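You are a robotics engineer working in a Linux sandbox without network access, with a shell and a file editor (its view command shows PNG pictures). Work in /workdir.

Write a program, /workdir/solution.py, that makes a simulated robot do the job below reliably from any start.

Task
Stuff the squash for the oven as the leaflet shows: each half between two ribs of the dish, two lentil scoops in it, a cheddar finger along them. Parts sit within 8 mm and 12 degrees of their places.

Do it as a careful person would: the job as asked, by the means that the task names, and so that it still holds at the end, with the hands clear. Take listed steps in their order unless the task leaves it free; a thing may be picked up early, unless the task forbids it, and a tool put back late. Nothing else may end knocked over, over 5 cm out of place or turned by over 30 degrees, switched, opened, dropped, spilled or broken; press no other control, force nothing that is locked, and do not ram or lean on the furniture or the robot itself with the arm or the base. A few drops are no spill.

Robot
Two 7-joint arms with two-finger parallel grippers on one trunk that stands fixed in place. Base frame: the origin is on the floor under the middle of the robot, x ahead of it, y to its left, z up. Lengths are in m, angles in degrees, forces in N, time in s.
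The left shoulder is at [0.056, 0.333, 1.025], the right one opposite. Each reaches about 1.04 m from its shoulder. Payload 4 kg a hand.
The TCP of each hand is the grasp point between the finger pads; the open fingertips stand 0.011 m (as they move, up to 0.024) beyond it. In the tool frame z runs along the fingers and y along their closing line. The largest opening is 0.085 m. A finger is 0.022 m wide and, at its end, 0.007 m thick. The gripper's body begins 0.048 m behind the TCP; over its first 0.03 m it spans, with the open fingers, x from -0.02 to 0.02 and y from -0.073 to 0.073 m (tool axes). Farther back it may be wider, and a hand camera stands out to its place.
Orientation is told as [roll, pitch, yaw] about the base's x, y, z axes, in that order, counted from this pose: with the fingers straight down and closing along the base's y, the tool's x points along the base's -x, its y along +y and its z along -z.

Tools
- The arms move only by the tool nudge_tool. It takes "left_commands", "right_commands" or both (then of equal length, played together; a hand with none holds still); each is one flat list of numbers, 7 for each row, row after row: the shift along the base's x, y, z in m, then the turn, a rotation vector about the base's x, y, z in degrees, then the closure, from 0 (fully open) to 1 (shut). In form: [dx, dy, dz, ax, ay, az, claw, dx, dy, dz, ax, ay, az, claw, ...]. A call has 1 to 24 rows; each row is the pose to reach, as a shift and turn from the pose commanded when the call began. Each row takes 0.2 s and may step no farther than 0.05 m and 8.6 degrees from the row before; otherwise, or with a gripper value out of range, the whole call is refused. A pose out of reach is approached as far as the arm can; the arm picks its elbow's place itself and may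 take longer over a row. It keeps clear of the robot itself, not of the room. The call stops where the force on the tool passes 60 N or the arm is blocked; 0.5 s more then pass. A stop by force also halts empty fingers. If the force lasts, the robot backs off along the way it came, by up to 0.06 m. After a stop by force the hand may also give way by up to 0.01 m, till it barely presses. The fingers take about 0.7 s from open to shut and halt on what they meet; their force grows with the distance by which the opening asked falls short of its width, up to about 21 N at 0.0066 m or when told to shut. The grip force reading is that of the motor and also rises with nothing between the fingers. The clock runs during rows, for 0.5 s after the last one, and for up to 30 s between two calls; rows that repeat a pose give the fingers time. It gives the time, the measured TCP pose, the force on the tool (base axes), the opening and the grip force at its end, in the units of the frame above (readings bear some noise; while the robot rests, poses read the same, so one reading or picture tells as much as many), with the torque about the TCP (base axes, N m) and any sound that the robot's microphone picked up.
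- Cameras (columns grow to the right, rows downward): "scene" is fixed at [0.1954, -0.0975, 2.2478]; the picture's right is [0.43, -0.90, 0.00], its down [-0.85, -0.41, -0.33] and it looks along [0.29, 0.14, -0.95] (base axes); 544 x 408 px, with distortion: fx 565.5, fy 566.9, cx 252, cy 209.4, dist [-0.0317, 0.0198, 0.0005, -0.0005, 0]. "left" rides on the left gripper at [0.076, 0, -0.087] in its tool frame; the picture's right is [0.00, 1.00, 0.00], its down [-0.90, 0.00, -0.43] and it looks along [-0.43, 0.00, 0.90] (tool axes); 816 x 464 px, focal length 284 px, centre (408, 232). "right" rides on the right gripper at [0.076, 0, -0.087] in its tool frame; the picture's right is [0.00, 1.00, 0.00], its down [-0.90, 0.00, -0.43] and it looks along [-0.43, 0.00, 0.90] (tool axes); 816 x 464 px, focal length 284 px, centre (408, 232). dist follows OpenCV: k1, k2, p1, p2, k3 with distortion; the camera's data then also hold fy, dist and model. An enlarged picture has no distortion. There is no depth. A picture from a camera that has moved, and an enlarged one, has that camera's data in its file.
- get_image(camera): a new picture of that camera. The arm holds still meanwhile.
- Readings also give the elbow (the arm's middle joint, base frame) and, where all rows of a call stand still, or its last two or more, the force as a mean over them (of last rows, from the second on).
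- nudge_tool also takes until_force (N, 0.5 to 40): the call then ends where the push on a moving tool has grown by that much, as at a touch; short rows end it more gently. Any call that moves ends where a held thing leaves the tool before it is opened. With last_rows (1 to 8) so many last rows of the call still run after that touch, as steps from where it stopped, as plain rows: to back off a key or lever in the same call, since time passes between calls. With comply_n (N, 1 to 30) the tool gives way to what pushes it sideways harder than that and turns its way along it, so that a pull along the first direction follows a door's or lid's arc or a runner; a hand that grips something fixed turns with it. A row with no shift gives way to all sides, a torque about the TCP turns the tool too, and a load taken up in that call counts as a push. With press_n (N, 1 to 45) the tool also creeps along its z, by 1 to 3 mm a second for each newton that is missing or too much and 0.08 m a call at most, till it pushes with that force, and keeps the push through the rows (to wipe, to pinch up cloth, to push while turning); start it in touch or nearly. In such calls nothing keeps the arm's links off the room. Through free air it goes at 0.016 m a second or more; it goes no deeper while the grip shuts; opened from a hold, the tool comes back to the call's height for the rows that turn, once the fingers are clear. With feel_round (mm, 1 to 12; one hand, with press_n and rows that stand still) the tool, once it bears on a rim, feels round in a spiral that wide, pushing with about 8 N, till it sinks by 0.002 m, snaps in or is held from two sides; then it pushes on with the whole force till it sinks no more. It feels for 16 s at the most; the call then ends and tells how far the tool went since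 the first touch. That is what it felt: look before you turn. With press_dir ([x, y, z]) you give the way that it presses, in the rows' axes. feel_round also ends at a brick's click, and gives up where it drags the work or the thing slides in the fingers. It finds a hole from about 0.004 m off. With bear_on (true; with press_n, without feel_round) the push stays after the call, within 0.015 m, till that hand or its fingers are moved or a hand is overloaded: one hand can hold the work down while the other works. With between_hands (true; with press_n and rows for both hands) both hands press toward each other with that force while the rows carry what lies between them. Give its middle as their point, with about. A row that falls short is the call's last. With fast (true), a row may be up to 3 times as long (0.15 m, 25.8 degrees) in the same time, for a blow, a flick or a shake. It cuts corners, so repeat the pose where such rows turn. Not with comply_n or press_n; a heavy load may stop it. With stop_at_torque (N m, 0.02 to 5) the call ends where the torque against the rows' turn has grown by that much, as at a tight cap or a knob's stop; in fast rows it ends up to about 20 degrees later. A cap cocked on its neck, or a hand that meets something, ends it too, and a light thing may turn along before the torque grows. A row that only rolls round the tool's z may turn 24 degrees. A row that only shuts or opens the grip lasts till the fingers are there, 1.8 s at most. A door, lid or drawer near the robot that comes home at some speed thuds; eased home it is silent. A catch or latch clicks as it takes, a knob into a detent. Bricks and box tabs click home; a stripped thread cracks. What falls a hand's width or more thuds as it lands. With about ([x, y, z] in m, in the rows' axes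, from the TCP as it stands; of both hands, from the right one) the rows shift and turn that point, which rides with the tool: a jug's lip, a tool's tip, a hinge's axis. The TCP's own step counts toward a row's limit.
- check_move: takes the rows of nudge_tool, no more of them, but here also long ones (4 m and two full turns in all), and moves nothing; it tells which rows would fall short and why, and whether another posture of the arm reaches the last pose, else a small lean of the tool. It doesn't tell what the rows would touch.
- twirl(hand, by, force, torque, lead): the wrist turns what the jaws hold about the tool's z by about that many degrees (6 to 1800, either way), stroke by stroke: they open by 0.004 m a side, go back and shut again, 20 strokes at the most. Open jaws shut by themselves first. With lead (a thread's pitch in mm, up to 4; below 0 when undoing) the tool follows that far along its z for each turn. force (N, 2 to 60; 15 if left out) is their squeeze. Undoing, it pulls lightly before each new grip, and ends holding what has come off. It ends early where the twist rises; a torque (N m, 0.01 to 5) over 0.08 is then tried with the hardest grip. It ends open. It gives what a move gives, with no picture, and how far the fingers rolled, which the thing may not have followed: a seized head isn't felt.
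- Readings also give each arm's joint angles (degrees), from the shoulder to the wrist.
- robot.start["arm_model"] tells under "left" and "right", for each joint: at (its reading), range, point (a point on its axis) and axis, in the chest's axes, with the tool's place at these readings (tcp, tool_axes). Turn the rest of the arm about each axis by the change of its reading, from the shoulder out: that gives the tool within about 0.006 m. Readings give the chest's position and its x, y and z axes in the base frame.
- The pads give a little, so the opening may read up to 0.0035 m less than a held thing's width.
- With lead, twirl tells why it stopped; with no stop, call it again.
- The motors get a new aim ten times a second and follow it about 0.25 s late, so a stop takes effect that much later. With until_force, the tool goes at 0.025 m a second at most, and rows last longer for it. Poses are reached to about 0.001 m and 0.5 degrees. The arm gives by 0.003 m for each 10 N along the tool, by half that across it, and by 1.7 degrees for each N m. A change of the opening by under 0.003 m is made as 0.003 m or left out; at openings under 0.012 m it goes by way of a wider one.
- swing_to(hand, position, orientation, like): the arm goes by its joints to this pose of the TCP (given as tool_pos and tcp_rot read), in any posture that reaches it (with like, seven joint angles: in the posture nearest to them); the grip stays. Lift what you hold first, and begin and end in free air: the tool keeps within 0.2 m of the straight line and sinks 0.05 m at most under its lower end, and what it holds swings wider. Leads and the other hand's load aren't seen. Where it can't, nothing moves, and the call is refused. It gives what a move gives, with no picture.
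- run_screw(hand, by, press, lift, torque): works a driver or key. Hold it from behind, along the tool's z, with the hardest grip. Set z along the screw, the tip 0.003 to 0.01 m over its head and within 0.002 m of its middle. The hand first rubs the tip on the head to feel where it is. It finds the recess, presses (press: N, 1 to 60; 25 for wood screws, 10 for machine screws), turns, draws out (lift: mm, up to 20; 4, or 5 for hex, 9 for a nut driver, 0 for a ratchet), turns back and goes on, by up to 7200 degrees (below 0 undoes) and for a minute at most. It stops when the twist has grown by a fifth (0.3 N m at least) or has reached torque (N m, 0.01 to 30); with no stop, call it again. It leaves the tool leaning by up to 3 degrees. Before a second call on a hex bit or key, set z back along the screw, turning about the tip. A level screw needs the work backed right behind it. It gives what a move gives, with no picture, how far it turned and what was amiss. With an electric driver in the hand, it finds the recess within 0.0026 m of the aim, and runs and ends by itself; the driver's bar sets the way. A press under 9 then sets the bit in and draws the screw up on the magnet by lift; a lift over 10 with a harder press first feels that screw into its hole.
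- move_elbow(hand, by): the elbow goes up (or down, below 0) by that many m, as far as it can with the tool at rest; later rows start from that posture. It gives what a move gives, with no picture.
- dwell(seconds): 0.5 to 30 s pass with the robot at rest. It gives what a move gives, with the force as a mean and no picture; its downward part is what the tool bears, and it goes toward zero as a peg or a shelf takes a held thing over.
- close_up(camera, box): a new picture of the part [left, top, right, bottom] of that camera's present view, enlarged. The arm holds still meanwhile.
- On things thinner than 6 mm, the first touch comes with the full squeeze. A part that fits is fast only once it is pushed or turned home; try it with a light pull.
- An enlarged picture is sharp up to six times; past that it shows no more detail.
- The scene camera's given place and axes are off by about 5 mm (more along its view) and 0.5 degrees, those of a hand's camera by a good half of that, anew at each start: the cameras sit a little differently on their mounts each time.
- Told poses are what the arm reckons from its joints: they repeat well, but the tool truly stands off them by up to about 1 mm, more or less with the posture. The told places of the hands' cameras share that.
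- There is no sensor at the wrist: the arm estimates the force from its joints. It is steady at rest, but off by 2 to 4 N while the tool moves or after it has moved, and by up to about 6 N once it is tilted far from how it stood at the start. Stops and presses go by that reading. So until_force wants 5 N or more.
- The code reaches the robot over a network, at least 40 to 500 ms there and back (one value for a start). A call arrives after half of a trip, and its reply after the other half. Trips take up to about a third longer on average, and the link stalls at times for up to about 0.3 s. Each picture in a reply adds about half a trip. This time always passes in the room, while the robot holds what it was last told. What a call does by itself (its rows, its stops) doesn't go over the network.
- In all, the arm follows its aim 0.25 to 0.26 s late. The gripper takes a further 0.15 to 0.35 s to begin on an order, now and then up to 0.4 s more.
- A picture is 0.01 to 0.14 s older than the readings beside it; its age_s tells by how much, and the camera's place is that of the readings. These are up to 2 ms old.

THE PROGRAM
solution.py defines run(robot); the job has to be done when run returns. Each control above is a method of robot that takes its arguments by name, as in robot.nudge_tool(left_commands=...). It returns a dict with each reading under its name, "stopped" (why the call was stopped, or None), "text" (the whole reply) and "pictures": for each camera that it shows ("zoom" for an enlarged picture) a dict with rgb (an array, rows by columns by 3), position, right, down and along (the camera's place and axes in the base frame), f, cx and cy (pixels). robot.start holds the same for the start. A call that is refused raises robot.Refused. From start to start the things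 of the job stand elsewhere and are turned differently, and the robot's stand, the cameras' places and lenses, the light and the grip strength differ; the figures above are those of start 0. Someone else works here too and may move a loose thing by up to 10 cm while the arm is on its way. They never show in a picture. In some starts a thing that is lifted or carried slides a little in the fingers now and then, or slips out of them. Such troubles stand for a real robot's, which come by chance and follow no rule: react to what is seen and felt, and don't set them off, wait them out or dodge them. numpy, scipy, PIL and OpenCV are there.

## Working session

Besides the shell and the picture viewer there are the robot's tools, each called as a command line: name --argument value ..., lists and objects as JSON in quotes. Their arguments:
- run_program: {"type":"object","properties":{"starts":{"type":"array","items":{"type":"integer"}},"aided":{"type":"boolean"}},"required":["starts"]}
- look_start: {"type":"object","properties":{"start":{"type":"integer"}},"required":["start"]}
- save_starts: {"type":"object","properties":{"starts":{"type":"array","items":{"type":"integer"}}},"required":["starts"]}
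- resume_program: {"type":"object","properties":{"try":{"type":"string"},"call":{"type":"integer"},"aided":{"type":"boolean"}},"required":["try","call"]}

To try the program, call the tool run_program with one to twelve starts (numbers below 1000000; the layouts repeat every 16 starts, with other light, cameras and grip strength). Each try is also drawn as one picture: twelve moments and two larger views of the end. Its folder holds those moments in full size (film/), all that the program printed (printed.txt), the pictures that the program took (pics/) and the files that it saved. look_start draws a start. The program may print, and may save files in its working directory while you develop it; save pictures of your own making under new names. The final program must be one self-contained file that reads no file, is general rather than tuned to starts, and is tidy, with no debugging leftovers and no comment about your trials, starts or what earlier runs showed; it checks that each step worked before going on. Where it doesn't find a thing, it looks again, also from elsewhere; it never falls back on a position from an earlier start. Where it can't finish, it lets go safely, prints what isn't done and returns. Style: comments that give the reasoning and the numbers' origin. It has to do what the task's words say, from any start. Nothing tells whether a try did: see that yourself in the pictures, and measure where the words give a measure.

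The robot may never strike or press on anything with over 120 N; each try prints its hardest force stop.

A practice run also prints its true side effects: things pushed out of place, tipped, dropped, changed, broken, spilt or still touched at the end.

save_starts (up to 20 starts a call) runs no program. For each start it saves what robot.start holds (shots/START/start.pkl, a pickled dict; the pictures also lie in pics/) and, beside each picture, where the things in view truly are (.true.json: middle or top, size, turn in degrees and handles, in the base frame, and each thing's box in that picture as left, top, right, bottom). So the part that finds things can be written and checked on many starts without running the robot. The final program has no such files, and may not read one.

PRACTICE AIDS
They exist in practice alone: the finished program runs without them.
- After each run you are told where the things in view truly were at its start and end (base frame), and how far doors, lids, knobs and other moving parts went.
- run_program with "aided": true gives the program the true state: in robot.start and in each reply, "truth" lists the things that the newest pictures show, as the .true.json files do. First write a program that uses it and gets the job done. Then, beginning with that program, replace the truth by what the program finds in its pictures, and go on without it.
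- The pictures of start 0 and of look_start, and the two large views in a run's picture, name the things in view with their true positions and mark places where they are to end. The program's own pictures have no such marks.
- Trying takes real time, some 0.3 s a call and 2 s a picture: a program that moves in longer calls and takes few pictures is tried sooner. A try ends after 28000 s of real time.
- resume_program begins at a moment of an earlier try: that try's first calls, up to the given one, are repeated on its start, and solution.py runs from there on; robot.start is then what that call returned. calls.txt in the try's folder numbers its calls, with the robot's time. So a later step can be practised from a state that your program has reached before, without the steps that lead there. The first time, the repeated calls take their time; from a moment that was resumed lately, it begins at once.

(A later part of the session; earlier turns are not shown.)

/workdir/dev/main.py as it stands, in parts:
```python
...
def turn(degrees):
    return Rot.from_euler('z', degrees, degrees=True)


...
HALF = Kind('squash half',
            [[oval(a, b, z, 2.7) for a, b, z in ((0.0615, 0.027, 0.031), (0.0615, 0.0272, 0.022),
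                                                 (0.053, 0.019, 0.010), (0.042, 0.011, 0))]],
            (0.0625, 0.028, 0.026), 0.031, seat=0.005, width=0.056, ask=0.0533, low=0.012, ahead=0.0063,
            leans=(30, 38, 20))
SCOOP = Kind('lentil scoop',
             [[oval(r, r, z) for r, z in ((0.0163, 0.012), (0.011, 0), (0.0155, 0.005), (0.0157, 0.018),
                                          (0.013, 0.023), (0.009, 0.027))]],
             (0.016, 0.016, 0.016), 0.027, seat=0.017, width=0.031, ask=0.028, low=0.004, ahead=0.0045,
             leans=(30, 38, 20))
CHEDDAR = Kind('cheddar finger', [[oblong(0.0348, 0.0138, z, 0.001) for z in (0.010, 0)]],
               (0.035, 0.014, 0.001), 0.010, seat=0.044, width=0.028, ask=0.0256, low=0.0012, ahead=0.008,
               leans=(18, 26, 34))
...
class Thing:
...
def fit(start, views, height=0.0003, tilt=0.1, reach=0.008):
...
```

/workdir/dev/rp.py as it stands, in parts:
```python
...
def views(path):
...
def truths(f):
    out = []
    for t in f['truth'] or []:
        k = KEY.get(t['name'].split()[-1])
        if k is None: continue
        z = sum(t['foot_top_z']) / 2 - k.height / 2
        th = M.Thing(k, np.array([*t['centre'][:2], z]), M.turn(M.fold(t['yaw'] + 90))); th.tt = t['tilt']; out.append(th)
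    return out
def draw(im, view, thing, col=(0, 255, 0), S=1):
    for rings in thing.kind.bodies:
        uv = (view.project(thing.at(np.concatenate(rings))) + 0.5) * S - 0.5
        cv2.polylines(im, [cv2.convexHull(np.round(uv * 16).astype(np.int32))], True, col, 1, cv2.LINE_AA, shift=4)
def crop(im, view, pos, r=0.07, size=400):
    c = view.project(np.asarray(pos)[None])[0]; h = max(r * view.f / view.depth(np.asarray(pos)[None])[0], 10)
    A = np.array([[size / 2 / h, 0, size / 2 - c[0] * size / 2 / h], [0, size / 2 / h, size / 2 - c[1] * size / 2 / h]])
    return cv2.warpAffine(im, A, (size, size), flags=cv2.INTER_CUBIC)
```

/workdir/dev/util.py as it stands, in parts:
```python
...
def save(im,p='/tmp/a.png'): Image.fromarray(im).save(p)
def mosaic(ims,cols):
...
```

run_program --starts '[28,29,30,31,32,33,34,35,36,37,38,39]' --aided true

```text
start 28: the program ran to its end; ended at 436 s after 258 calls; force stops 0; side effects: none; picture: runs/018_start28/film.png
truly, at the start (base frame, m): hollow squash half middle [0.662, 0.305, 0.775], turned -90.0 degrees; lentil stuffing scoop middle [0.697, -0.245, 0.773], turned -90.0 degrees; lentil stuffing scoop middle [0.622, -0.245, 0.773], turned -90.0 degrees; cheddar finger middle [0.552, 0.275, 0.765], turned 0.0 degrees; hollow squash half middle [0.662, 0.222, 0.775], turned -90.0 degrees; lentil stuffing scoop middle [0.697, -0.315, 0.773], turned -90.0 degrees; lentil stuffing scoop middle [0.613, -0.305, 0.773], turned 131.0 degrees; cheddar finger middle [0.552, 0.16, 0.765], turned 0.0 degrees; hollow squash half middle [0.662, 0.139, 0.775], turned -90.0 degrees; lentil stuffing scoop middle [0.697, -0.385, 0.773], turned -90.0 degrees; lentil stuffing scoop middle [0.622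, -0.385, 0.773], turned -90.0 degrees; cheddar finger middle [0.552, -0.315, 0.765], turned 0.0 degrees; ribbed oven dish middle [0.644, -0.05, 0.773], turned -90.0 degrees; walnut carving board middle [0.622, -0.05, 0.755], turned -90.0 degrees; dinner fork middle [0.855, 0.117, 0.772], turned 19.0 degrees; squash leaflet middle [0.885, -0.231, 0.883], turned -91.0 degrees
truly, at the end (base frame, m): hollow squash half middle [0.643, 0.032, 0.78], turned -90.0 degrees; lentil stuffing scoop middle [0.625, 0.032, 0.79], turned -90.0 degrees; lentil stuffing scoop middle [0.659, 0.031, 0.79], turned -84.0 degrees; cheddar finger middle [0.644, 0.032, 0.809], turned 91.0 degrees; hollow squash half middle [0.643, -0.05, 0.78], turned -90.0 degrees; lentil stuffing scoop middle [0.625, -0.05, 0.79], turned -91.0 degrees; lentil stuffing scoop middle [0.66, -0.048, 0.79], turned 134.0 degrees; cheddar finger middle [0.643, -0.05, 0.809], turned 91.0 degrees; hollow squash half middle [0.643, -0.133, 0.78], turned -90.0 degrees; lentil stuffing scoop middle [0.624, -0.132, 0.79], turned -90.0 degrees; lentil stuffing scoop middle [0.66, -0.134, 0.79], turned -90.0 degrees; cheddar finger middle [0.643, -0.133, 0.809], turned -91.0 degrees; cream side plate middle [0.658, 0.532, 0.76], turned -5.0 degrees
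All three halves are stuffed.
calls 258 time 436.3 troubles 1

start 29: the program ran to its end; ended at 448 s after 248 calls; force stops 0; side effects: none; picture: runs/018_start29/film.png
truly, at the start (base frame, m): hollow squash half middle [0.662, 0.405, 0.775], turned -90.0 degrees; lentil stuffing scoop middle [0.697, -0.145, 0.773], turned -90.0 degrees; lentil stuffing scoop middle [0.622, -0.145, 0.773], turned -90.0 degrees; cheddar finger middle [0.552, 0.375, 0.765], turned 0.0 degrees; hollow squash half middle [0.662, 0.322, 0.775], turned -90.0 degrees; lentil stuffing scoop middle [0.694, -0.198, 0.773], turned -160.0 degrees; lentil stuffing scoop middle [0.622, -0.215, 0.773], turned -90.0 degrees; cheddar finger middle [0.542, 0.274, 0.765], turned 47.0 degrees; hollow squash half middle [0.662, 0.239, 0.775], turned -90.0 degrees; lentil stuffing scoop middle [0.697, -0.285, 0.773], turned -90.0 degrees; lentil stuffing scoop middle [0.62, -0.268, 0.773], turned -62.0 degrees; cheddar finger middle [0.552, -0.215, 0.765], turned 0.0 degrees; ribbed oven dish middle [0.644, 0.05, 0.773], turned -90.0 degrees; walnut carving board middle [0.622, 0.05, 0.755], turned -90.0 degrees; squash leaflet middle [0.887, -0.138, 0.883], turned -93.0 degrees
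truly, at the end (base frame, m): hollow squash half middle [0.643, 0.13, 0.78], turned -90.0 degrees; lentil stuffing scoop middle [0.626, 0.131, 0.79], turned -136.0 degrees; lentil stuffing scoop middle [0.66, 0.13, 0.79], turned -87.0 degrees; cheddar finger middle [0.643, 0.129, 0.809], turned 90.0 degrees; hollow squash half middle [0.642, 0.049, 0.78], turned -90.0 degrees; lentil stuffing scoop middle [0.659, 0.048, 0.79], turned -162.0 degrees; lentil stuffing scoop middle [0.624, 0.049, 0.79], turned -89.0 degrees; cheddar finger middle [0.643, 0.049, 0.809], turned 91.0 degrees; hollow squash half middle [0.642, -0.033, 0.78], turned -90.0 degrees; lentil stuffing scoop middle [0.624, -0.034, 0.79], turned -90.0 degrees; lentil stuffing scoop middle [0.656, -0.033, 0.79], turned -59.0 degrees; cheddar finger middle [0.643, -0.034, 0.809], turned -90.0 degrees; cream side plate middle [0.734, 0.615, 0.76], turned -15.0 degrees
All three halves are stuffed.
calls 248 time 447.6 troubles 0

start 30: the program ran to its end; ended at 480 s after 275 calls; force stops 0; side effects: none; picture: runs/018_start30/film.png
truly, at the start (base frame, m): hollow squash half middle [0.612, 0.405, 0.775], turned -90.0 degrees; lentil stuffing scoop middle [0.647, -0.145, 0.773], turned -90.0 degrees; lentil stuffing scoop middle [0.572, -0.145, 0.773], turned -90.0 degrees; cheddar finger middle [0.502, 0.375, 0.765], turned 0.0 degrees; hollow squash half middle [0.612, 0.322, 0.775], turned -90.0 degrees; lentil stuffing scoop middle [0.643, -0.208, 0.773], turned 106.0 degrees; lentil stuffing scoop middle [0.572, -0.215, 0.773], turned -90.0 degrees; cheddar finger middle [0.502, 0.26, 0.765], turned 0.0 degrees; hollow squash half middle [0.612, 0.239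, 0.775], turned -90.0 degrees; lentil stuffing scoop middle [0.647, -0.285, 0.773], turned -90.0 degrees; lentil stuffing scoop middle [0.572, -0.285, 0.773], turned -90.0 degrees; cheddar finger middle [0.502, -0.215, 0.765], turned 0.0 degrees; ribbed oven dish middle [0.594, 0.05, 0.773], turned -90.0 degrees; cream side plate middle [0.615, 0.567, 0.76], turned 1.0 degrees; walnut carving board middle [0.572, 0.05, 0.755], turned -90.0 degrees; dinner fork middle [0.805, 0.217, 0.772], turned 19.0 degrees
truly, at the end (base frame, m): hollow squash half middle [0.593, 0.132, 0.78], turned -90.0 degrees; lentil stuffing scoop middle [0.612, 0.13, 0.79], turned -91.0 degrees; lentil stuffing scoop middle [0.575, 0.133, 0.79], turned -89.0 degrees; cheddar finger middle [0.593, 0.131, 0.809], turned 90.0 degrees; hollow squash half middle [0.593, 0.049, 0.78], turned -90.0 degrees; lentil stuffing scoop middle [0.615, 0.049, 0.79], turned 96.0 degrees; lentil stuffing scoop middle [0.575, 0.049, 0.79], turned -89.0 degrees; cheddar finger middle [0.594, 0.049, 0.809], turned 90.0 degrees; hollow squash half middle [0.593, -0.033, 0.78], turned -90.0 degrees; lentil stuffing scoop middle [0.611, -0.033, 0.79], turned -90.0 degrees; lentil stuffing scoop middle [0.574, -0.034, 0.79], turned -90.0 degrees; cheddar finger middle [0.593, -0.033, 0.809], turned -90.0 degrees; cream side plate middle [0.615, 0.567, 0.76], turned 1.0 degrees
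All three halves are stuffed.
calls 275 time 479.4 troubles 0

start 31: the program ran to its end; ended at 417 s after 269 calls; force stops 0; side effects: none; picture: runs/018_start31/film.png
truly, at the start (base frame, m): hollow squash half middle [0.712, 0.305, 0.775], turned -90.0 degrees; lentil stuffing scoop middle [0.747, -0.245, 0.773], turned -90.0 degrees; lentil stuffing scoop middle [0.672, -0.245, 0.773], turned -90.0 degrees; cheddar finger middle [0.602, 0.275, 0.765], turned 0.0 degrees; hollow squash half middle [0.712, 0.222, 0.775], turned -90.0 degrees; lentil stuffing scoop middle [0.747, -0.315, 0.773], turned -90.0 degrees; lentil stuffing scoop middle [0.672, -0.315, 0.773], turned -90.0 degrees; cheddar finger middle [0.602, 0.16, 0.765], turned 0.0 degrees; hollow squash half middle [0.712, 0.139, 0.775], turned -90.0 degrees; lentil stuffing scoop middle [0.766, -0.366, 0.773], turned -53.0 degrees; lentil stuffing scoop middle [0.672, -0.385, 0.773], turned -90.0 degrees; cheddar finger middle [0.602, -0.315, 0.765], turned 0.0 degrees; walnut carving board middle [0.672, -0.05, 0.755], turned -90.0 degrees; ribbed oven dish middle [0.694, -0.05, 0.773], turned -90.0 degrees
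truly, at the end (base frame, m): hollow squash half middle [0.692, 0.031, 0.78], turned -90.0 degrees; lentil stuffing scoop middle [0.71, 0.029, 0.79], turned -87.0 degrees; lentil stuffing scoop middle [0.674, 0.031, 0.79], turned -73.0 degrees; cheddar finger middle [0.692, 0.032, 0.809], turned 90.0 degrees; hollow squash half middle [0.694, -0.05, 0.78], turned -90.0 degrees; lentil stuffing scoop middle [0.675, -0.05, 0.79], turned -90.0 degrees; lentil stuffing scoop middle [0.711, -0.052, 0.79], turned -85.0 degrees; cheddar finger middle [0.694, -0.05, 0.809], turned 90.0 degrees; hollow squash half middle [0.693, -0.133, 0.78], turned -90.0 degrees; lentil stuffing scoop middle [0.71, -0.134, 0.79], turned -46.0 degrees; lentil stuffing scoop middle [0.673, -0.133, 0.79], turned -90.0 degrees; cheddar finger middle [0.693, -0.133, 0.809], turned -90.0 degrees; cream side plate middle [0.703, 0.53, 0.76], turned 32.0 degrees
All three halves are stuffed.
calls 269 time 417.2 troubles 1

start 32: the program ran to its end; ended at 409 s after 265 calls; force stops 0; side effects: none; picture: runs/018_start32/film.png
truly, at the start (base frame, m): hollow squash half middle [0.712, 0.455, 0.775], turned -90.0 degrees; lentil stuffing scoop middle [0.747, -0.095, 0.773], turned -90.0 degrees; lentil stuffing scoop middle [0.68, -0.077, 0.773], turned -76.0 degrees; cheddar finger middle [0.602, 0.425, 0.765], turned 0.0 degrees; hollow squash half middle [0.712, 0.372, 0.775], turned -90.0 degrees; lentil stuffing scoop middle [0.756, -0.155, 0.773], turned -68.0 degrees; lentil stuffing scoop middle [0.672, -0.165, 0.773], turned -90.0 degrees; cheddar finger middle [0.602, 0.31, 0.765], turned 0.0 degrees; hollow squash half middle [0.712, 0.289,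 0.775], turned -90.0 degrees; lentil stuffing scoop middle [0.747, -0.235, 0.773], turned -90.0 degrees; lentil stuffing scoop middle [0.672, -0.235, 0.773], turned -90.0 degrees; cheddar finger middle [0.602, -0.165, 0.765], turned 0.0 degrees; walnut carving board middle [0.672, 0.1, 0.755], turned -90.0 degrees; ribbed oven dish middle [0.694, 0.1, 0.773], turned -90.0 degrees
truly, at the end (base frame, m): hollow squash half middle [0.693, 0.182, 0.78], turned -90.0 degrees; lentil stuffing scoop middle [0.675, 0.182, 0.79], turned -90.0 degrees; lentil stuffing scoop middle [0.712, 0.181, 0.79], turned -70.0 degrees; cheddar finger middle [0.694, 0.182, 0.809], turned 90.0 degrees; hollow squash half middle [0.693, 0.099, 0.78], turned -90.0 degrees; lentil stuffing scoop middle [0.711, 0.099, 0.79], turned -72.0 degrees; lentil stuffing scoop middle [0.675, 0.099, 0.79], turned -91.0 degrees; cheddar finger middle [0.694, 0.1, 0.809], turned 90.0 degrees; hollow squash half middle [0.693, 0.018, 0.78], turned -90.0 degrees; lentil stuffing scoop middle [0.71, 0.016, 0.79], turned -90.0 degrees; lentil stuffing scoop middle [0.676, 0.018, 0.79], turned -97.0 degrees; cheddar finger middle [0.693, 0.018, 0.809], turned -90.0 degrees; cream side plate middle [0.76, 0.658, 0.76], turned -8.0 degrees
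All three halves are stuffed.
calls 265 time 408.9 troubles 1

start 33: the program ran to its end; ended at 406 s after 245 calls; force stops 0; side effects: none; picture: runs/018_start33/film.png
truly, at the start (base frame, m): hollow squash half middle [0.712, 0.255, 0.775], turned -90.0 degrees; lentil stuffing scoop middle [0.747, -0.295, 0.773], turned -90.0 degrees; lentil stuffing scoop middle [0.66, -0.308, 0.773], turned 34.0 degrees; cheddar finger middle [0.602, 0.225, 0.765], turned 0.0 degrees; hollow squash half middle [0.712, 0.172, 0.775], turned -90.0 degrees; lentil stuffing scoop middle [0.754, -0.346, 0.773], turned 129.0 degrees; lentil stuffing scoop middle [0.672, -0.365, 0.773], turned -90.0 degrees; cheddar finger middle [0.589, 0.104, 0.765], turned -114.0 degrees; hollow squash half middle [0.712, 0.089, 0.775], turned -90.0 degrees; lentil stuffing scoop middle [0.735, -0.429, 0.773], turned -157.0 degrees; lentil stuffing scoop middle [0.672, -0.435, 0.773], turned -90.0 degrees; cheddar finger middle [0.602, -0.365, 0.765], turned 0.0 degrees; walnut carving board middle [0.672, -0.1, 0.755], turned -90.0 degrees; ribbed oven dish middle [0.694, -0.1, 0.773], turned -90.0 degrees
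truly, at the end (base frame, m): hollow squash half middle [0.693, -0.019, 0.78], turned -90.0 degrees; lentil stuffing scoop middle [0.707, -0.019, 0.79], turned -61.0 degrees; lentil stuffing scoop middle [0.675, -0.018, 0.79], turned 36.0 degrees; cheddar finger middle [0.694, -0.019, 0.809], turned 91.0 degrees; hollow squash half middle [0.693, -0.101, 0.78], turned -90.0 degrees; lentil stuffing scoop middle [0.709, -0.099, 0.79], turned 131.0 degrees; lentil stuffing scoop middle [0.675, -0.1, 0.79], turned -90.0 degrees; cheddar finger middle [0.693, -0.102, 0.809], turned -89.0 degrees; hollow squash half middle [0.693, -0.183, 0.78], turned -90.0 degrees; lentil stuffing scoop middle [0.71, -0.184, 0.79], turned -157.0 degrees; lentil stuffing scoop middle [0.674, -0.183, 0.79], turned -90.0 degrees; cheddar finger middle [0.693, -0.183, 0.809], turned -90.0 degrees; cream side plate middle [0.708, 0.46, 0.76], turned -17.0 degrees
All three halves are stuffed.
calls 245 time 405.7 troubles 0

start 34: the program ran to its end; ended at 476 s after 265 calls; force stops 0; side effects: none; picture: runs/018_start34/film.png
truly, at the start (base frame, m): hollow squash half middle [0.662, 0.355, 0.775], turned -90.0 degrees; lentil stuffing scoop middle [0.703, -0.214, 0.773], turned 85.0 degrees; lentil stuffing scoop middle [0.622, -0.195, 0.773], turned -90.0 degrees; cheddar finger middle [0.552, 0.325, 0.765], turned 0.0 degrees; hollow squash half middle [0.662, 0.272, 0.775], turned -90.0 degrees; lentil stuffing scoop middle [0.697, -0.265, 0.773], turned -90.0 degrees; lentil stuffing scoop middle [0.622, -0.265, 0.773], turned -90.0 degrees; cheddar finger middle [0.552, 0.21, 0.765], turned 0.0 degrees; hollow squash half middle [0.662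, 0.189, 0.775], turned -90.0 degrees; lentil stuffing scoop middle [0.697, -0.335, 0.773], turned -90.0 degrees; lentil stuffing scoop middle [0.622, -0.335, 0.773], turned -90.0 degrees; cheddar finger middle [0.552, -0.265, 0.765], turned 0.0 degrees; ribbed oven dish middle [0.644, 0.0, 0.773], turned -90.0 degrees; walnut carving board middle [0.622, 0.0, 0.755], turned -90.0 degrees
truly, at the end (base frame, m): hollow squash half middle [0.643, 0.081, 0.78], turned -90.0 degrees; lentil stuffing scoop middle [0.625, 0.081, 0.79], turned 48.0 degrees; lentil stuffing scoop middle [0.66, 0.08, 0.79], turned -85.0 degrees; cheddar finger middle [0.643, 0.081, 0.809], turned 91.0 degrees; hollow squash half middle [0.642, -0.001, 0.78], turned -90.0 degrees; lentil stuffing scoop middle [0.659, -0.002, 0.79], turned -87.0 degrees; lentil stuffing scoop middle [0.624, -0.001, 0.79], turned -90.0 degrees; cheddar finger middle [0.642, -0.001, 0.809], turned 91.0 degrees; hollow squash half middle [0.643, -0.083, 0.78], turned -90.0 degrees; lentil stuffing scoop middle [0.66, -0.084, 0.79], turned -87.0 degrees; lentil stuffing scoop middle [0.625, -0.084, 0.79], turned -90.0 degrees; cheddar finger middle [0.644, -0.084, 0.809], turned -90.0 degrees; cream side plate middle [0.657, 0.55, 0.76], turned 4.0 degrees
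All three halves are stuffed.
calls 265 time 476.1 troubles 1

start 35: the program ran to its end; ended at 516 s after 265 calls; force stops 0; side effects: none; picture: runs/018_start35/film.png
truly, at the start (base frame, m): hollow squash half middle [0.612, 0.355, 0.775], turned -90.0 degrees; lentil stuffing scoop middle [0.647, -0.195, 0.773], turned -90.0 degrees; lentil stuffing scoop middle [0.572, -0.195, 0.773], turned -90.0 degrees; cheddar finger middle [0.485, 0.319, 0.765], turned -4.0 degrees; hollow squash half middle [0.612, 0.272, 0.775], turned -90.0 degrees; lentil stuffing scoop middle [0.647, -0.265, 0.773], turned -90.0 degrees; lentil stuffing scoop middle [0.572, -0.265, 0.773], turned -90.0 degrees; cheddar finger middle [0.49, 0.22, 0.765], turned -38.0 degrees; hollow squash half middle [0.612, 0.189, 0.775], turned -90.0 degrees; lentil stuffing scoop middle [0.647, -0.335, 0.773], turned -90.0 degrees; lentil stuffing scoop middle [0.561, -0.326, 0.773], turned 115.0 degrees; cheddar finger middle [0.5, -0.278, 0.765], turned 167.0 degrees; ribbed oven dish middle [0.594, 0.0, 0.773], turned -90.0 degrees; walnut carving board middle [0.572, 0.0, 0.755], turned -90.0 degrees; cream side plate middle [0.598, 0.543, 0.76], turned 0.0 degrees; dinner fork middle [0.805, 0.167, 0.772], turned 19.0 degrees
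truly, at the end (base frame, m): hollow squash half middle [0.593, 0.082, 0.78], turned -90.0 degrees; lentil stuffing scoop middle [0.61, 0.084, 0.79], turned -88.0 degrees; lentil stuffing scoop middle [0.574, 0.082, 0.79], turned -125.0 degrees; cheddar finger middle [0.593, 0.082, 0.809], turned 90.0 degrees; hollow squash half middle [0.593, 0.0, 0.78], turned -90.0 degrees; lentil stuffing scoop middle [0.576, -0.001, 0.79], turned -91.0 degrees; lentil stuffing scoop middle [0.61, 0.0, 0.79], turned -90.0 degrees; cheddar finger middle [0.593, 0.0, 0.809], turned -90.0 degrees; hollow squash half middle [0.593, -0.082, 0.78], turned -90.0 degrees; lentil stuffing scoop middle [0.574, -0.082, 0.79], turned -90.0 degrees; lentil stuffing scoop middle [0.61, -0.083, 0.79], turned 113.0 degrees; cheddar finger middle [0.592, -0.082, 0.809], turned 90.0 degrees; cream side plate middle [0.598, 0.543, 0.76], turned 0.0 degrees
All three halves are stuffed.
calls 265 time 516.0 troubles 1

start 36: the program ran to its end; ended at 451 s after 295 calls; force stops 0; side effects: none; picture: runs/018_start36/film.png
truly, at the start (base frame, m): hollow squash half middle [0.662, 0.405, 0.775], turned -90.0 degrees; lentil stuffing scoop middle [0.697, -0.145, 0.773], turned -90.0 degrees; lentil stuffing scoop middle [0.622, -0.145, 0.773], turned -90.0 degrees; cheddar finger middle [0.552, 0.375, 0.765], turned 0.0 degrees; hollow squash half middle [0.662, 0.322, 0.775], turned -90.0 degrees; lentil stuffing scoop middle [0.697, -0.215, 0.773], turned -90.0 degrees; lentil stuffing scoop middle [0.622, -0.215, 0.773], turned -90.0 degrees; cheddar finger middle [0.552, 0.26, 0.765], turned 0.0 degrees; hollow squash half middle [0.662, 0.239, 0.775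], turned -90.0 degrees; lentil stuffing scoop middle [0.697, -0.285, 0.773], turned -90.0 degrees; lentil stuffing scoop middle [0.622, -0.285, 0.773], turned -90.0 degrees; cheddar finger middle [0.532, -0.224, 0.765], turned -67.0 degrees; walnut carving board middle [0.622, 0.05, 0.755], turned -90.0 degrees; ribbed oven dish middle [0.644, 0.05, 0.773], turned -90.0 degrees
truly, at the end (base frame, m): hollow squash half middle [0.646, 0.132, 0.78], turned -92.0 degrees; lentil stuffing scoop middle [0.663, 0.131, 0.79], turned -92.0 degrees; lentil stuffing scoop middle [0.629, 0.133, 0.79], turned -92.0 degrees; cheddar finger middle [0.646, 0.132, 0.809], turned 89.0 degrees; hollow squash half middle [0.644, 0.049, 0.78], turned -90.0 degrees; lentil stuffing scoop middle [0.66, 0.049, 0.79], turned -99.0 degrees; lentil stuffing scoop middle [0.626, 0.05, 0.79], turned -90.0 degrees; cheddar finger middle [0.644, 0.05, 0.809], turned 91.0 degrees; hollow squash half middle [0.643, -0.032, 0.78], turned -90.0 degrees; lentil stuffing scoop middle [0.659, -0.031, 0.79], turned -90.0 degrees; lentil stuffing scoop middle [0.624, -0.032, 0.79], turned -91.0 degrees; cheddar finger middle [0.644, -0.032, 0.809], turned -90.0 degrees; cream side plate middle [0.698, 0.611, 0.76], turned 8.0 degrees
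All three halves are stuffed.
calls 295 time 450.6 troubles 2

start 37: the program ran to its end; ended at 436 s after 276 calls; force stops 0; side effects: none; picture: runs/018_start37/film.png
truly, at the start (base frame, m): hollow squash half middle [0.712, 0.255, 0.775], turned -90.0 degrees; lentil stuffing scoop middle [0.747, -0.295, 0.773], turned -90.0 degrees; lentil stuffing scoop middle [0.666, -0.309, 0.773], turned -96.0 degrees; cheddar finger middle [0.583, 0.217, 0.765], turned 161.0 degrees; hollow squash half middle [0.712, 0.172, 0.775], turned -90.0 degrees; lentil stuffing scoop middle [0.747, -0.365, 0.773], turned -90.0 degrees; lentil stuffing scoop middle [0.672, -0.365, 0.773], turned -90.0 degrees; cheddar finger middle [0.588, 0.11, 0.765], turned -89.0 degrees; hollow squash half middle [0.712, 0.089, 0.775], turned -90.0 degrees; lentil stuffing scoop middle [0.747, -0.435, 0.773], turned -90.0 degrees; lentil stuffing scoop middle [0.672, -0.435, 0.773], turned -90.0 degrees; cheddar finger middle [0.602, -0.365, 0.765], turned 0.0 degrees; walnut carving board middle [0.672, -0.1, 0.755], turned -90.0 degrees; ribbed oven dish middle [0.694, -0.1, 0.773], turned -90.0 degrees
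truly, at the end (base frame, m): hollow squash half middle [0.693, -0.019, 0.78], turned -90.0 degrees; lentil stuffing scoop middle [0.71, -0.019, 0.79], turned -90.0 degrees; lentil stuffing scoop middle [0.674, -0.019, 0.79], turned -98.0 degrees; cheddar finger middle [0.693, -0.018, 0.809], turned 90.0 degrees; hollow squash half middle [0.694, -0.1, 0.78], turned -90.0 degrees; lentil stuffing scoop middle [0.675, -0.1, 0.79], turned -90.0 degrees; lentil stuffing scoop middle [0.71, -0.1, 0.79], turned -89.0 degrees; cheddar finger middle [0.694, -0.1, 0.809], turned -89.0 degrees; hollow squash half middle [0.693, -0.182, 0.78], turned -90.0 degrees; lentil stuffing scoop middle [0.712, -0.183, 0.79], turned -90.0 degrees; lentil stuffing scoop middle [0.674, -0.182, 0.79], turned -96.0 degrees; cheddar finger middle [0.693, -0.183, 0.809], turned -90.0 degrees; cream side plate middle [0.745, 0.448, 0.76], turned -10.0 degrees
All three halves are stuffed.
calls 276 time 435.6 troubles 0

start 38: the program ran to its end; ended at 512 s after 313 calls; force stops 0; side effects: none; picture: runs/018_start38/film.png
truly, at the start (base frame, m): hollow squash half middle [0.712, 0.305, 0.775], turned -90.0 degrees; lentil stuffing scoop middle [0.747, -0.245, 0.773], turned -90.0 degrees; lentil stuffing scoop middle [0.672, -0.245, 0.773], turned -90.0 degrees; cheddar finger middle [0.589, 0.263, 0.765], turned 38.0 degrees; hollow squash half middle [0.712, 0.222, 0.775], turned -90.0 degrees; lentil stuffing scoop middle [0.747, -0.315, 0.773], turned -90.0 degrees; lentil stuffing scoop middle [0.672, -0.315, 0.773], turned -90.0 degrees; cheddar finger middle [0.602, 0.16, 0.765], turned 0.0 degrees; hollow squash half middle [0.712, 0.139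, 0.775], turned -90.0 degrees; lentil stuffing scoop middle [0.747, -0.385, 0.773], turned -90.0 degrees; lentil stuffing scoop middle [0.672, -0.385, 0.773], turned -90.0 degrees; cheddar finger middle [0.597, -0.297, 0.765], turned -86.0 degrees; walnut carving board middle [0.672, -0.05, 0.755], turned -90.0 degrees; ribbed oven dish middle [0.694, -0.05, 0.773], turned -90.0 degrees
truly, at the end (base frame, m): hollow squash half middle [0.693, 0.032, 0.78], turned -90.0 degrees; lentil stuffing scoop middle [0.674, 0.032, 0.79], turned -90.0 degrees; lentil stuffing scoop middle [0.708, 0.035, 0.79], turned -87.0 degrees; cheddar finger middle [0.694, 0.033, 0.809], turned 90.0 degrees; hollow squash half middle [0.693, -0.05, 0.78], turned -90.0 degrees; lentil stuffing scoop middle [0.715, -0.049, 0.79], turned -120.0 degrees; lentil stuffing scoop middle [0.675, -0.05, 0.79], turned -90.0 degrees; cheddar finger middle [0.694, -0.05, 0.809], turned 91.0 degrees; hollow squash half middle [0.693, -0.132, 0.78], turned -90.0 degrees; lentil stuffing scoop middle [0.674, -0.132, 0.79], turned -90.0 degrees; lentil stuffing scoop middle [0.711, -0.133, 0.79], turned -87.0 degrees; cheddar finger middle [0.693, -0.133, 0.809], turned -90.0 degrees; cream side plate middle [0.728, 0.507, 0.76], turned 13.0 degrees
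All three halves are stuffed.
calls 313 time 511.9 troubles 3

start 39: the program ran to its end; ended at 494 s after 275 calls; force stops 0; side effects: none; picture: runs/018_start39/film.png
truly, at the start (base frame, m): hollow squash half middle [0.612, 0.355, 0.775], turned -90.0 degrees; lentil stuffing scoop middle [0.647, -0.195, 0.773], turned -90.0 degrees; lentil stuffing scoop middle [0.572, -0.195, 0.773], turned -90.0 degrees; cheddar finger middle [0.502, 0.325, 0.765], turned 0.0 degrees; hollow squash half middle [0.612, 0.272, 0.775], turned -90.0 degrees; lentil stuffing scoop middle [0.647, -0.265, 0.773], turned -90.0 degrees; lentil stuffing scoop middle [0.558, -0.277, 0.773], turned 59.0 degrees; cheddar finger middle [0.502, 0.21, 0.765], turned 0.0 degrees; hollow squash half middle [0.612, 0.189, 0.775], turned -90.0 degrees; lentil stuffing scoop middle [0.66, -0.32, 0.773], turned 106.0 degrees; lentil stuffing scoop middle [0.572, -0.335, 0.773], turned -90.0 degrees; cheddar finger middle [0.502, -0.265, 0.765], turned 0.0 degrees; ribbed oven dish middle [0.594, 0.0, 0.773], turned -90.0 degrees; walnut carving board middle [0.572, 0.0, 0.755], turned -90.0 degrees; dinner fork middle [0.805, 0.167, 0.772], turned 19.0 degrees
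truly, at the end (base frame, m): hollow squash half middle [0.593, 0.082, 0.78], turned -90.0 degrees; lentil stuffing scoop middle [0.575, 0.082, 0.79], turned -92.0 degrees; lentil stuffing scoop middle [0.608, 0.084, 0.79], turned -84.0 degrees; cheddar finger middle [0.593, 0.082, 0.809], turned 90.0 degrees; hollow squash half middle [0.593, 0.0, 0.78], turned -90.0 degrees; lentil stuffing scoop middle [0.61, 0.001, 0.79], turned -90.0 degrees; lentil stuffing scoop middle [0.575, 0.0, 0.79], turned 60.0 degrees; cheddar finger middle [0.593, 0.001, 0.809], turned 91.0 degrees; hollow squash half middle [0.593, -0.082, 0.78], turned -90.0 degrees; lentil stuffing scoop middle [0.615, -0.082, 0.79], turned 101.0 degrees; lentil stuffing scoop middle [0.575, -0.081, 0.79], turned -90.0 degrees; cheddar finger middle [0.593, -0.082, 0.809], turned -90.0 degrees; cream side plate middle [0.708, 0.535, 0.76], turned -7.0 degrees
All three halves are stuffed.
calls 275 time 493.5 troubles 1
```

```bash
cd /workdir; grep -E "TROUBLE|stopped|gone|SWING|PUT BACK|DISH MOVED|REPLY" runs/018_*/log.txt | sed 's/the commanded pose is now the measured one//; s/runs.018_start//; s/.log.txt//' | cut -c1-200
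```

```text
28:215 361s TROUBLE <finge 552.8 -316.1 760.6 y89.8 t0 m1.00 s1.00 err -90.2 -183.1 -43.4 -89.2>
31:83 136s TROUBLE <scoop 671.8 -245.4 760.0 y0.0 t0 m0.98 s1.00 err 26.8 41.6 0.0>
32:157 236s TROUBLE <scoop 673.0 -235.0 759.8 y0.0 t0 m1.00 s1.00 err 44.0 36.0 -0.2>
34:35 77s gone
34:35 77s TROUBLE <half 661.0 270.8 757.6 y0.4 t0 m1.00 s1.00 err -2.0 50.8 -2.4 0.4>
35:80 164s TROUBLE <scoop 571.4 -195.2 760.3 y0.0 t0 m1.00 s1.00 err -0.6 69.8 0.3>
36:60 104s stopped left stopped in row 10 (left hand): the force on the tool changed by as much as was asked; the commanded pose now lies on the row's line, as far along as the tool got [1.2, -1.7, -0
36:62 106s stopped left None [-0.1, -0.9, 6.0] [-1.9 -0.3 -4.9]
36:64 109s stopped left None [1.1, -1.9, -2.4] [1.8 0.7 5.1]
36:207 309s stopped right stopped in row 7 (right hand): the held thing left the tool;  [1.3, -0.1, -1.8] [ 0.1  0.1 -0.3]
36:207 309s TROUBLE <finge 532.0 -225.2 760.5 y23.6 t0 m1.00 s1.00 err -0.0 -1.2 0.5 0.6>
36:248 374s stopped left stopped in row 7 (left hand): the held thing left the tool;  [-0.7, 0.2, -2.8] [ 0.2 -0.2 -0.6]
36:248 374s TROUBLE <finge 551.7 375.5 760.4 y89.9 t0 m1.00 s1.00 err -0.3 0.5 0.4 -0.1>
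38:39 80s stopped left stopped in row 5 (left hand): the held thing left the tool;  [-1.1, -0.2, 2.2] [0.6 0.  0.1]
38:39 80s TROUBLE <half 713.2 222.7 760.3 y0.3 t0 m1.00 s1.00 err 1.2 0.7 0.3 0.3>
38:132 224s TROUBLE <scoop 746.7 -315.9 761.2 y-0.0 t0 m1.00 s1.00 err -0.3 69.1 1.2>
38:267 437s stopped left stopped in row 5 (left hand): the held thing left the tool;  [-1.4, 0.4, 1.0] [  63.  -143.3    0.4]
38:267 437s TROUBLE <finge 591.5 262.8 764.0 y-51.3 t6 m0.98 s1.00 err 1.9 -0.2 4.0 0.7>
39:103 190s TROUBLE <scoop 647.3 -194.9 760.9 y-0.0 t0 m1.00 s1.00 err 0.3 0.1 0.9>
```

View /workdir/runs/018_start38/film.png

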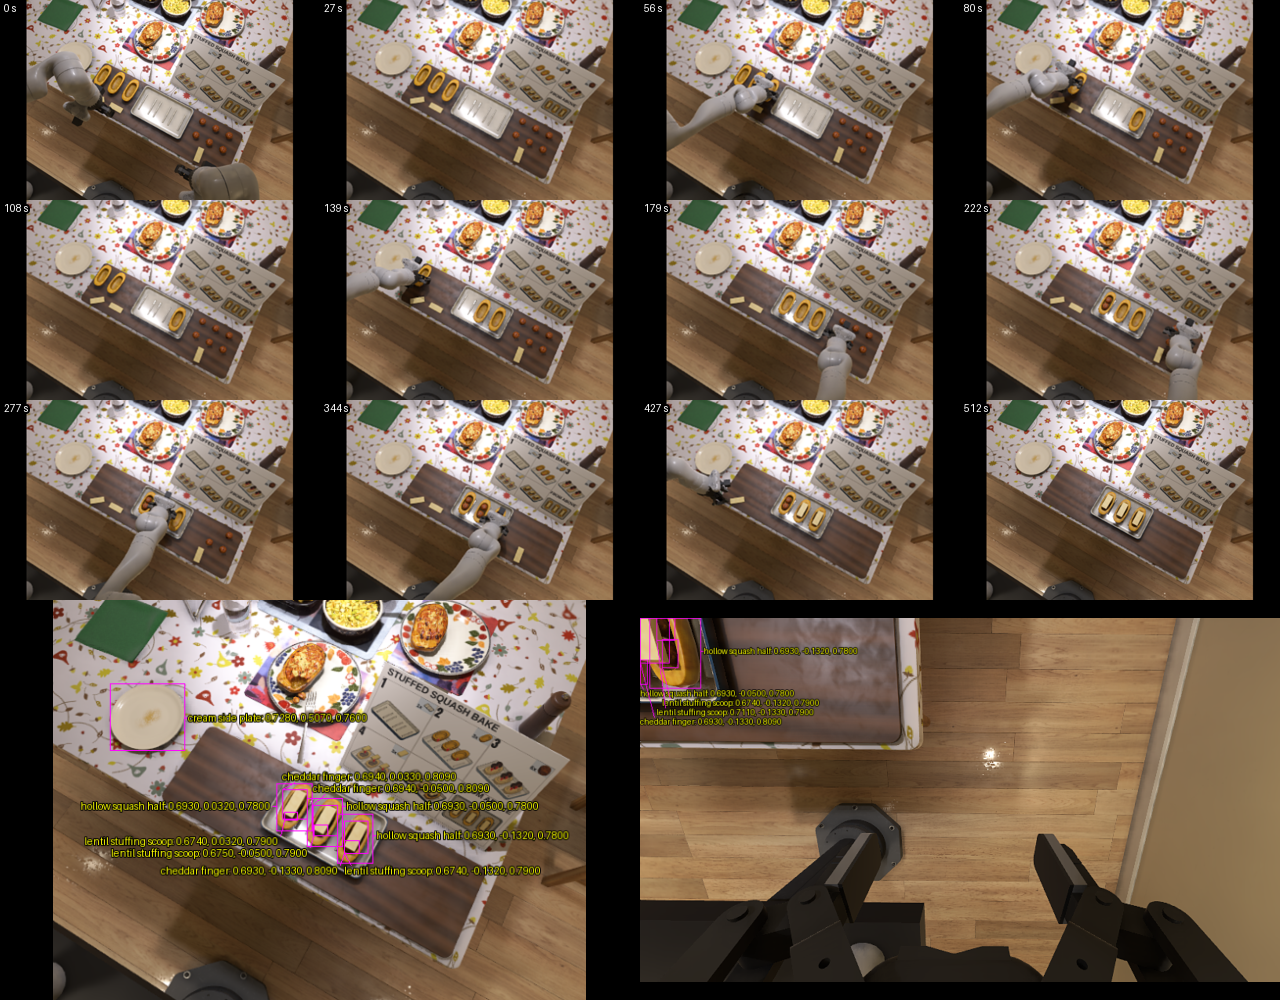

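```bash
cd /workdir; show(){ echo "== $1"; awk -v a=$2 -v b=$3 '$1>=a && $1<=b' runs/018_start$1/log.txt | sed 's/the commanded pose.*got//' | cut -c1-330; }; show 28 200 225; show 31 70 95; show 36 50 70; show 39 88 112; show 38 255 285
```

```text
== 28
204 343s poised [right h90 l18 low1.2 o42] <finge 552.4 -313.9 760.7 y89.9 t0 m1.00 s1.00 err 0.4 1.1 0.7 -0.1> both <finge 552.1 -313.9 762.2 y89.7 t0 m0.99 s1.00 err 0.1 1.1 2.2 -0.3> close <finge 552.0 -314.3 760.8 y89.7 t0 m0.99 s1.00 err 0.0 0.7 0.8 -0.3>
206 347s grip 0.0256 0.0281 6.5
209 354s base <half 644.3 -132.4 765.7 y-0.9 t0 m0.85 s0.66 err 1.3 0.6 0.7 -0.9>
209 354s held <finge 642.5 -131.7 825.1 y-0.2 t0 m0.00 s0.00 err 0.6 0.3 1.1 -0.2> <finge 642.7 -132.0 825.1 y-0.5 t0 m0.91 s0.62 err 0.8 0.0 1.1 -0.5> 0.0281 6.6
211 356s base <half 644.1 -132.8 765.8 y-0.3 t0 m1.00 s0.64 err 1.1 0.2 0.8 -0.3>
211 356s held <finge 644.3 -132.8 805.1 y-0.6 t0 m0.00 s0.00 err 1.4 0.2 0.1 -0.6> <finge 644.5 -132.8 805.0 y-0.6 t0 m0.94 s0.63 err 1.5 0.2 0.0 -0.6> 0.0281 6.6
215 361s after <finge 643.5 -133.1 804.6 y-0.6 t0 m0.00 s0.00 err 0.5 -0.1 0.6 0.4> <scoop 624.4 -131.8 777.6 y-0.0 t0 m0.86 s1.00 err 0.4 0.2 0.6> <scoop 660.7 -133.7 777.6 y-0.0 t0 m0.83 s1.00 err 0.7 0.3 0.6> <half 643.5 -133.1 765.9 y-0.6 t0 m1.00 s1.00 err 0.5 -0.1 0.9 -0.6> <finge 643.8 -134.4 806.0 y-0.9 t12 m0.99 s1.00 e
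215 361s TROUBLE <finge 552.8 -316.1 760.6 y89.8 t0 m1.00 s1.00 err -90.2 -183.1 -43.4 -89.2>
== 31
79 131s survey <finge 601.7 159.7 760.0 y-89.9 t0 m1.00 s1.00 err -0.3 -0.3 0.0 0.1> <finge 601.7 274.7 760.0 y89.9 t0 m1.00 s1.00 err -0.3 -0.3 0.0 -0.1> <scoop 746.6 -315.6 760.0 y-0.0 t0 m1.00 s1.00 err -0.4 -0.6 0.0> <scoop 671.9 -385.8 760.0 y-0.0 t0 m1.00 s1.00 err -0.1 -0.8 0.0> <scoop 671.5 -315.7 760.0 y-0.0 t0 m1.00 s1
83 136s poised [right h0 l30 low4.0 o45] <scoop 672.5 -245.7 760.1 y-0.0 t0 m0.99 s1.00 err 27.5 41.3 0.1> both <scoop 672.4 -245.7 760.0 y-0.0 t0 m0.50 s1.00 err 27.4 41.3 -0.0> close <scoop 672.5 -245.7 760.1 y-0.0 t0 m0.00 s1.00 err 27.5 41.3 0.1>
83 136s TROUBLE <scoop 671.8 -245.4 760.0 y0.0 t0 m0.98 s1.00 err 26.8 41.6 0.0>
== 36
53 92s poised [left h-0 l30 low12.0 o70] <half 661.5 404.9 760.5 y-0.3 t0 m1.00 s1.00 err -0.5 -0.1 0.5 -0.3> both <half 661.8 404.9 761.1 y-0.2 t0 m1.00 s1.00 err -0.2 -0.1 1.1 -0.2> close <half 662.0 405.0 760.7 y-0.2 t0 m1.00 s1.00 err -0.0 -0.0 0.7 -0.2>
55 96s grip 0.0533 0.0559 7.5
58 100s held <half 643.7 132.5 806.9 y-0.8 t0 m0.00 s0.00 err 0.7 0.5 7.4 0.2> <half 640.5 131.2 806.7 y0.6 t0 m0.81 s0.58 err -2.5 -0.9 7.2 1.6> 0.0559 8.2
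60 104s stopped left stopped in row 10 (left hand): the force on the tool changed by as much as was asked;  [1.2, -1.7, -0.6] [-0.7 -0.2 -5.2]
61 104s held <half 644.2 132.5 771.8 y-0.2 t1 m0.00 s0.00 err -1.9 0.5 6.7 1.8> <half 644.3 131.2 771.5 y-0.4 t0 m0.85 s0.58 err -1.8 -0.8 6.5 1.6> 0.0559 8.7
62 106s stopped left None [-0.1, -0.9, 6.0] [-1.9 -0.3 -4.9]
64 109s stopped left None [1.1, -1.9, -2.4] [1.8 0.7 5.1]
65 109s after <half 643.2 132.5 765.6 y-0.2 t0 m0.00 s0.00 err -2.8 0.5 0.6 1.8> <half 646.9 132.3 765.6 y-1.8 t0 m1.00 s1.00 err 0.9 0.3 0.6 0.2>
== 39
92 170s after <scoop 610.8 82.4 778.0 y-0.1 t0 m0.00 s0.00 err 2.8 -1.6 1.0> <half 593.8 82.4 766.2 y-0.1 t0 m1.00 s1.00 err 0.8 0.4 1.2 -0.1> <scoop 609.4 84.0 777.9 y0.0 t0 m0.94 s1.00 err 1.4 0.0 0.9>
96 177s poised [right h0 l30 low4.0 o45] <scoop 648.0 -195.0 761.0 y-0.0 t0 m1.00 s1.00 err 1.0 -0.0 1.0> both <scoop 647.8 -195.2 761.7 y-0.0 t0 m0.99 s1.00 err 0.8 -0.2 1.7> close <scoop 647.7 -195.3 761.0 y-0.0 t0 m1.00 s1.00 err 0.7 -0.3 1.0>
98 181s grip 0.028 0.0283 0
100 185s grip 0.0258 0.0264 0
102 189s grip 0.0239 0.0244 0.1
103 190s TROUBLE <scoop 647.3 -194.9 760.9 y-0.0 t0 m1.00 s1.00 err 0.3 0.1 0.9>
== 38
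257 418s after <finge 693.4 -132.8 804.5 y-0.2 t0 m0.00 s0.00 err 0.4 0.2 0.5 -0.2> <scoop 674.9 -132.7 778.0 y-0.2 t0 m0.94 s1.00 err 0.9 -0.7 1.0> <scoop 712.2 -132.6 778.0 y-0.0 t0 m0.77 s1.00 err 1.2 0.4 1.0> <half 693.4 -132.8 765.7 y-0.2 t0 m1.00 s1.00 err 0.4 -0.8 0.7 -0.2> <finge 693.3 -133.3 804.6 y0.2 t0 m0.98 s1.00 er
263 429s poised [left h-52 l18 low1.2 o42] <finge 590.2 262.5 760.6 y-51.8 t0 m0.99 s1.00 err 1.2 -0.5 0.6 0.2> both <finge 590.4 262.3 760.9 y-51.7 t0 m0.99 s1.00 err 1.4 -0.7 0.9 0.3> close <finge 590.5 262.2 760.6 y-51.6 t0 m0.98 s1.00 err 1.5 -0.8 0.6 0.4>
265 433s grip 0.0256 0.0279 5.6
267 437s stopped left stopped in row 5 (left hand): the held thing left the tool; the commanded pose is now the measured one [-1.4, 0.4, 1.0] [  63.  -143.3    0.4]
267 437s TROUBLE <finge 591.5 262.8 764.0 y-51.3 t6 m0.98 s1.00 err 1.9 -0.2 4.0 0.7>
281 457s survey <scoop 676.0 -49.7 778.0 y0.0 t0 m0.96 s1.00 err 1.0 0.3 1.0> <scoop 717.2 -49.1 778.0 y0.0 t0 m0.90 s1.00 err 2.2 -0.1 1.0> <scoop 674.9 -132.7 778.0 y-0.2 t0 m0.94 s1.00 err 0.9 -0.7 1.0> <scoop 712.2 -132.6 778.0 y-0.0 t0 m0.77 s1.00 err 1.2 0.4 1.0> <finge 608.2 222.9 760.4 y-42.3 t0 m1.00 s1.00 err 1.2 0.9 0
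```

```bash
cd /workdir; show(){ echo "== $1"; awk -v a=$2 -v b=$3 '$1>=a && $1<=b' runs/018_start$1/log.txt | sed 's/the commanded pose.*got//' | sed 's/> </>\n     </g' | grep -E "$4" | cut -c1-200; }; show 28 215 232 "finge|survey"; show 39 104 125 "scoop|survey"; cat dev/show.py; cat dev/rp.py
```

```text
== 28
215 361s after <finge 643.5 -133.1 804.6 y-0.6 t0 m0.00 s0.00 err 0.5 -0.1 0.6 0.4>
     <finge 643.8 -134.4 806.0 y-0.9 t12 m0.99 s1.00 err 0.9 -0.3 1.9 0.1>
215 361s TROUBLE <finge 552.8 -316.1 760.6 y89.8 t0 m1.00 s1.00 err -90.2 -183.1 -43.4 -89.2>
228 382s survey <scoop 624.8 -49.5 777.6 y-0.0 t0 m0.93 s1.00 err -0.2 0.5 0.6>
     <finge 551.4 275.8 761.7 y-89.9 t4 m1.00 s1.00 err -0.9 0.8 1.7 0.1>
     <finge 643.2 -49.2 804.6 y0.8 t0 m0.99 s1.00 err 0.2 0.8 0.6 -0.2>
     <finge 643.3 -131.9 805.5 y0.0 t6 m0.97 s1.00 err 0.8 1.1 1.4 1.0>
232 390s poised [left h-90 l18 low1.2 o42] <finge 552.9 274.7 760.6 y-89.7 t0 m1.00 s1.00 err 0.9 -0.3 0.6 0.3> both <finge 552.5 274.6 760.0 y-89.8 t0 m0.99 s1.00 err 0.5 -0.4 0.0 0.2> close <finge 5
== 39
117 214s survey <scoop 661.2 -320.2 761.0 y-0.0 t0 m1.00 s1.00 err 1.2 -0.2 1.0>
     <scoop 558.8 -277.6 761.0 y0.0 t0 m1.00 s1.00 err 0.8 -0.6 1.0>
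     <scoop 559.1 -194.6 761.0 y-0.0 t0 m1.00 s1.00 err 1.1 -0.6 1.0>
     <scoop 647.8 -265.2 761.0 y0.0 t0 m1.00 s1.00 err 0.8 -0.2 1.0>
     <scoop 573.3 -335.8 761.0 y-0.0 t0 m1.00 s1.00 err 1.3 -0.8 1.0>
     <scoop 607.9 84.0 777.9 y0.0 t0 m0.94 s1.00 err -0.1 0.0 0.9>
123 228s poised [right h0 l30 low4.0 o45] <scoop 559.3 -194.1 761.0 y0.0 t0 m1.00 s1.00 err 1.3 -0.1 1.0> both <scoop 559.3 -194.2 761.4 y0.0 t0 m0.99 s1.00 err 1.3 -0.2 1.4> close <scoop 559.2 -194.3
import sys; sys.path.insert(0,'/workdir/dev')
from rp import *
ims=[]
for a in sys.argv[1:]:
    run,n=a.split(':'); f=[f for f in views('/workdir/runs/%s/out.pkl'%run) if f['n']==int(n)][0]; v=f['mk']()
    m=(np.dstack([v.maps[SCOOP],v.maps[HALF],v.maps[CHEDDAR]])*(0.5+0.5*v.clear[...,None])*255).astype(np.uint8)
    im=f['pic']['rgb'].copy()
    for t in truths(f): draw(m,v,t,(255,255,255))
    cv2.putText(im,a,(5,20),0,0.6,(255,0,255),2); ims+=[im,m]
save(mosaic(ims,2))
"""replay helpers: build Views from an out.pkl with the program's own code"""
import sys, os, pickle; sys.path.insert(0,'/workdir/dev')
import numpy as np, cv2
from util import save, mosaic
import main as M
from main import *
class FakeRobot:
    def __init__(s, start): s.start = start
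def views(path):
    o = pickle.load(open(path, 'rb')); fr = FakeRobot(o[0]); hands = {s: M.Hand(fr, s) for s in ('left', 'right')}
    out = []; done = set()
    for n, r in enumerate(o):
        if 'left_tool_pos' in r:
            for h in hands.values(): h.reply = r
        if r['call'] == 'get_image':
            side = r['args']['camera']
            if side not in hands: continue
            h = hands[side]; pic = r['pictures'][side]
            if side not in done:
                h.picture = lambda pic=pic: pic
                if h.calibrate(): done.add(side); h.white = h.white * eval(os.environ.get('WB', '1'))
            pos, rot = h.pos, h.rot
            out.append(dict(n=n, side=side, pic=pic, mk=(lambda h=h, pic=pic, reply=h.reply: (setattr(h, 'reply', reply), h.view(pic))[1]), pos=pos, rot=rot, gap=h.reading('finger_gap'), force=h.reading('finger_force'), truth=r.get('truth')))
    return out
KEY = {'half': M.HALF, 'scoop': M.SCOOP, 'finger': M.CHEDDAR, 'dish': M.DISH}
def truths(f):
    out = []
    for t in f['truth'] or []:
        k = KEY.get(t['name'].split()[-1])
        if k is None: continue
        z = sum(t['foot_top_z']) / 2 - k.height / 2
        th = M.Thing(k, np.array([*t['centre'][:2], z]), M.turn(M.fold(t['yaw'] + 90))); th.tt = t['tilt']; out.append(th)
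    return out
def draw(im, view, thing, col=(0, 255, 0), S=1):
    for rings in thing.kind.bodies:
        uv = (view.project(thing.at(np.concatenate(rings))) + 0.5) * S - 0.5
        cv2.polylines(im, [cv2.convexHull(np.round(uv * 16).astype(np.int32))], True, col, 1, cv2.LINE_AA, shift=4)
def crop(im, view, pos, r=0.07, size=400):
    c = view.project(np.asarray(pos)[None])[0]; h = max(r * view.f / view.depth(np.asarray(pos)[None])[0], 10)
    A = np.array([[size / 2 / h, 0, size / 2 - c[0] * size / 2 / h], [0, size / 2 / h, size / 2 - c[1] * size / 2 / h]])
    return cv2.warpAffine(im, A, (size, size), flags=cv2.INTER_CUBIC)
```

```bash
cd /workdir; cat > /tmp/t1.py <<'E'
import sys; sys.path.insert(0,'/workdir/dev')
from rp import *
f=[f for f in views('/workdir/runs/018_start28/out.pkl') if f['n']==215][0]; v=f['mk']()
g=Thing(CHEDDAR,np.array([.6435,-.1331,.8046]),turn(-0.6))
a=fit(g,[v]); b=fit(fit(g,[v],0.02,20,0.015),[v],0.02,20)
print(a.pos,a.yaw,a.match,b.pos,b.tilt,b.match,[ (t.pos,t.tt) for t in truths(f) if t.kind is CHEDDAR])
im=f['pic']['rgb'].copy(); m=(np.dstack([v.maps[SCOOP],v.maps[HALF],v.maps[CHEDDAR]])*255).astype(np.uint8)
im2=im.copy(); draw(im2,v,a,(255,0,0)); draw(im2,v,b,(0,255,0))
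save(mosaic([crop(x,v,g.pos,0.06,500) for x in (im,im2,m)],3))
E
python3 /tmp/t1.py
```

```text
[ 0.64389781 -0.13297765  0.80472072] -0.6742803321349555 0.987177022298177 [ 0.64343826 -0.13308268  0.80765061] 6.710985805910325 0.9888174268934462 [(array([0.552, 0.275, 0.76 ]), 0), (array([ 0.643, -0.05 ,  0.804]), 0), (array([ 0.643, -0.133,  0.804]), 0)]
```

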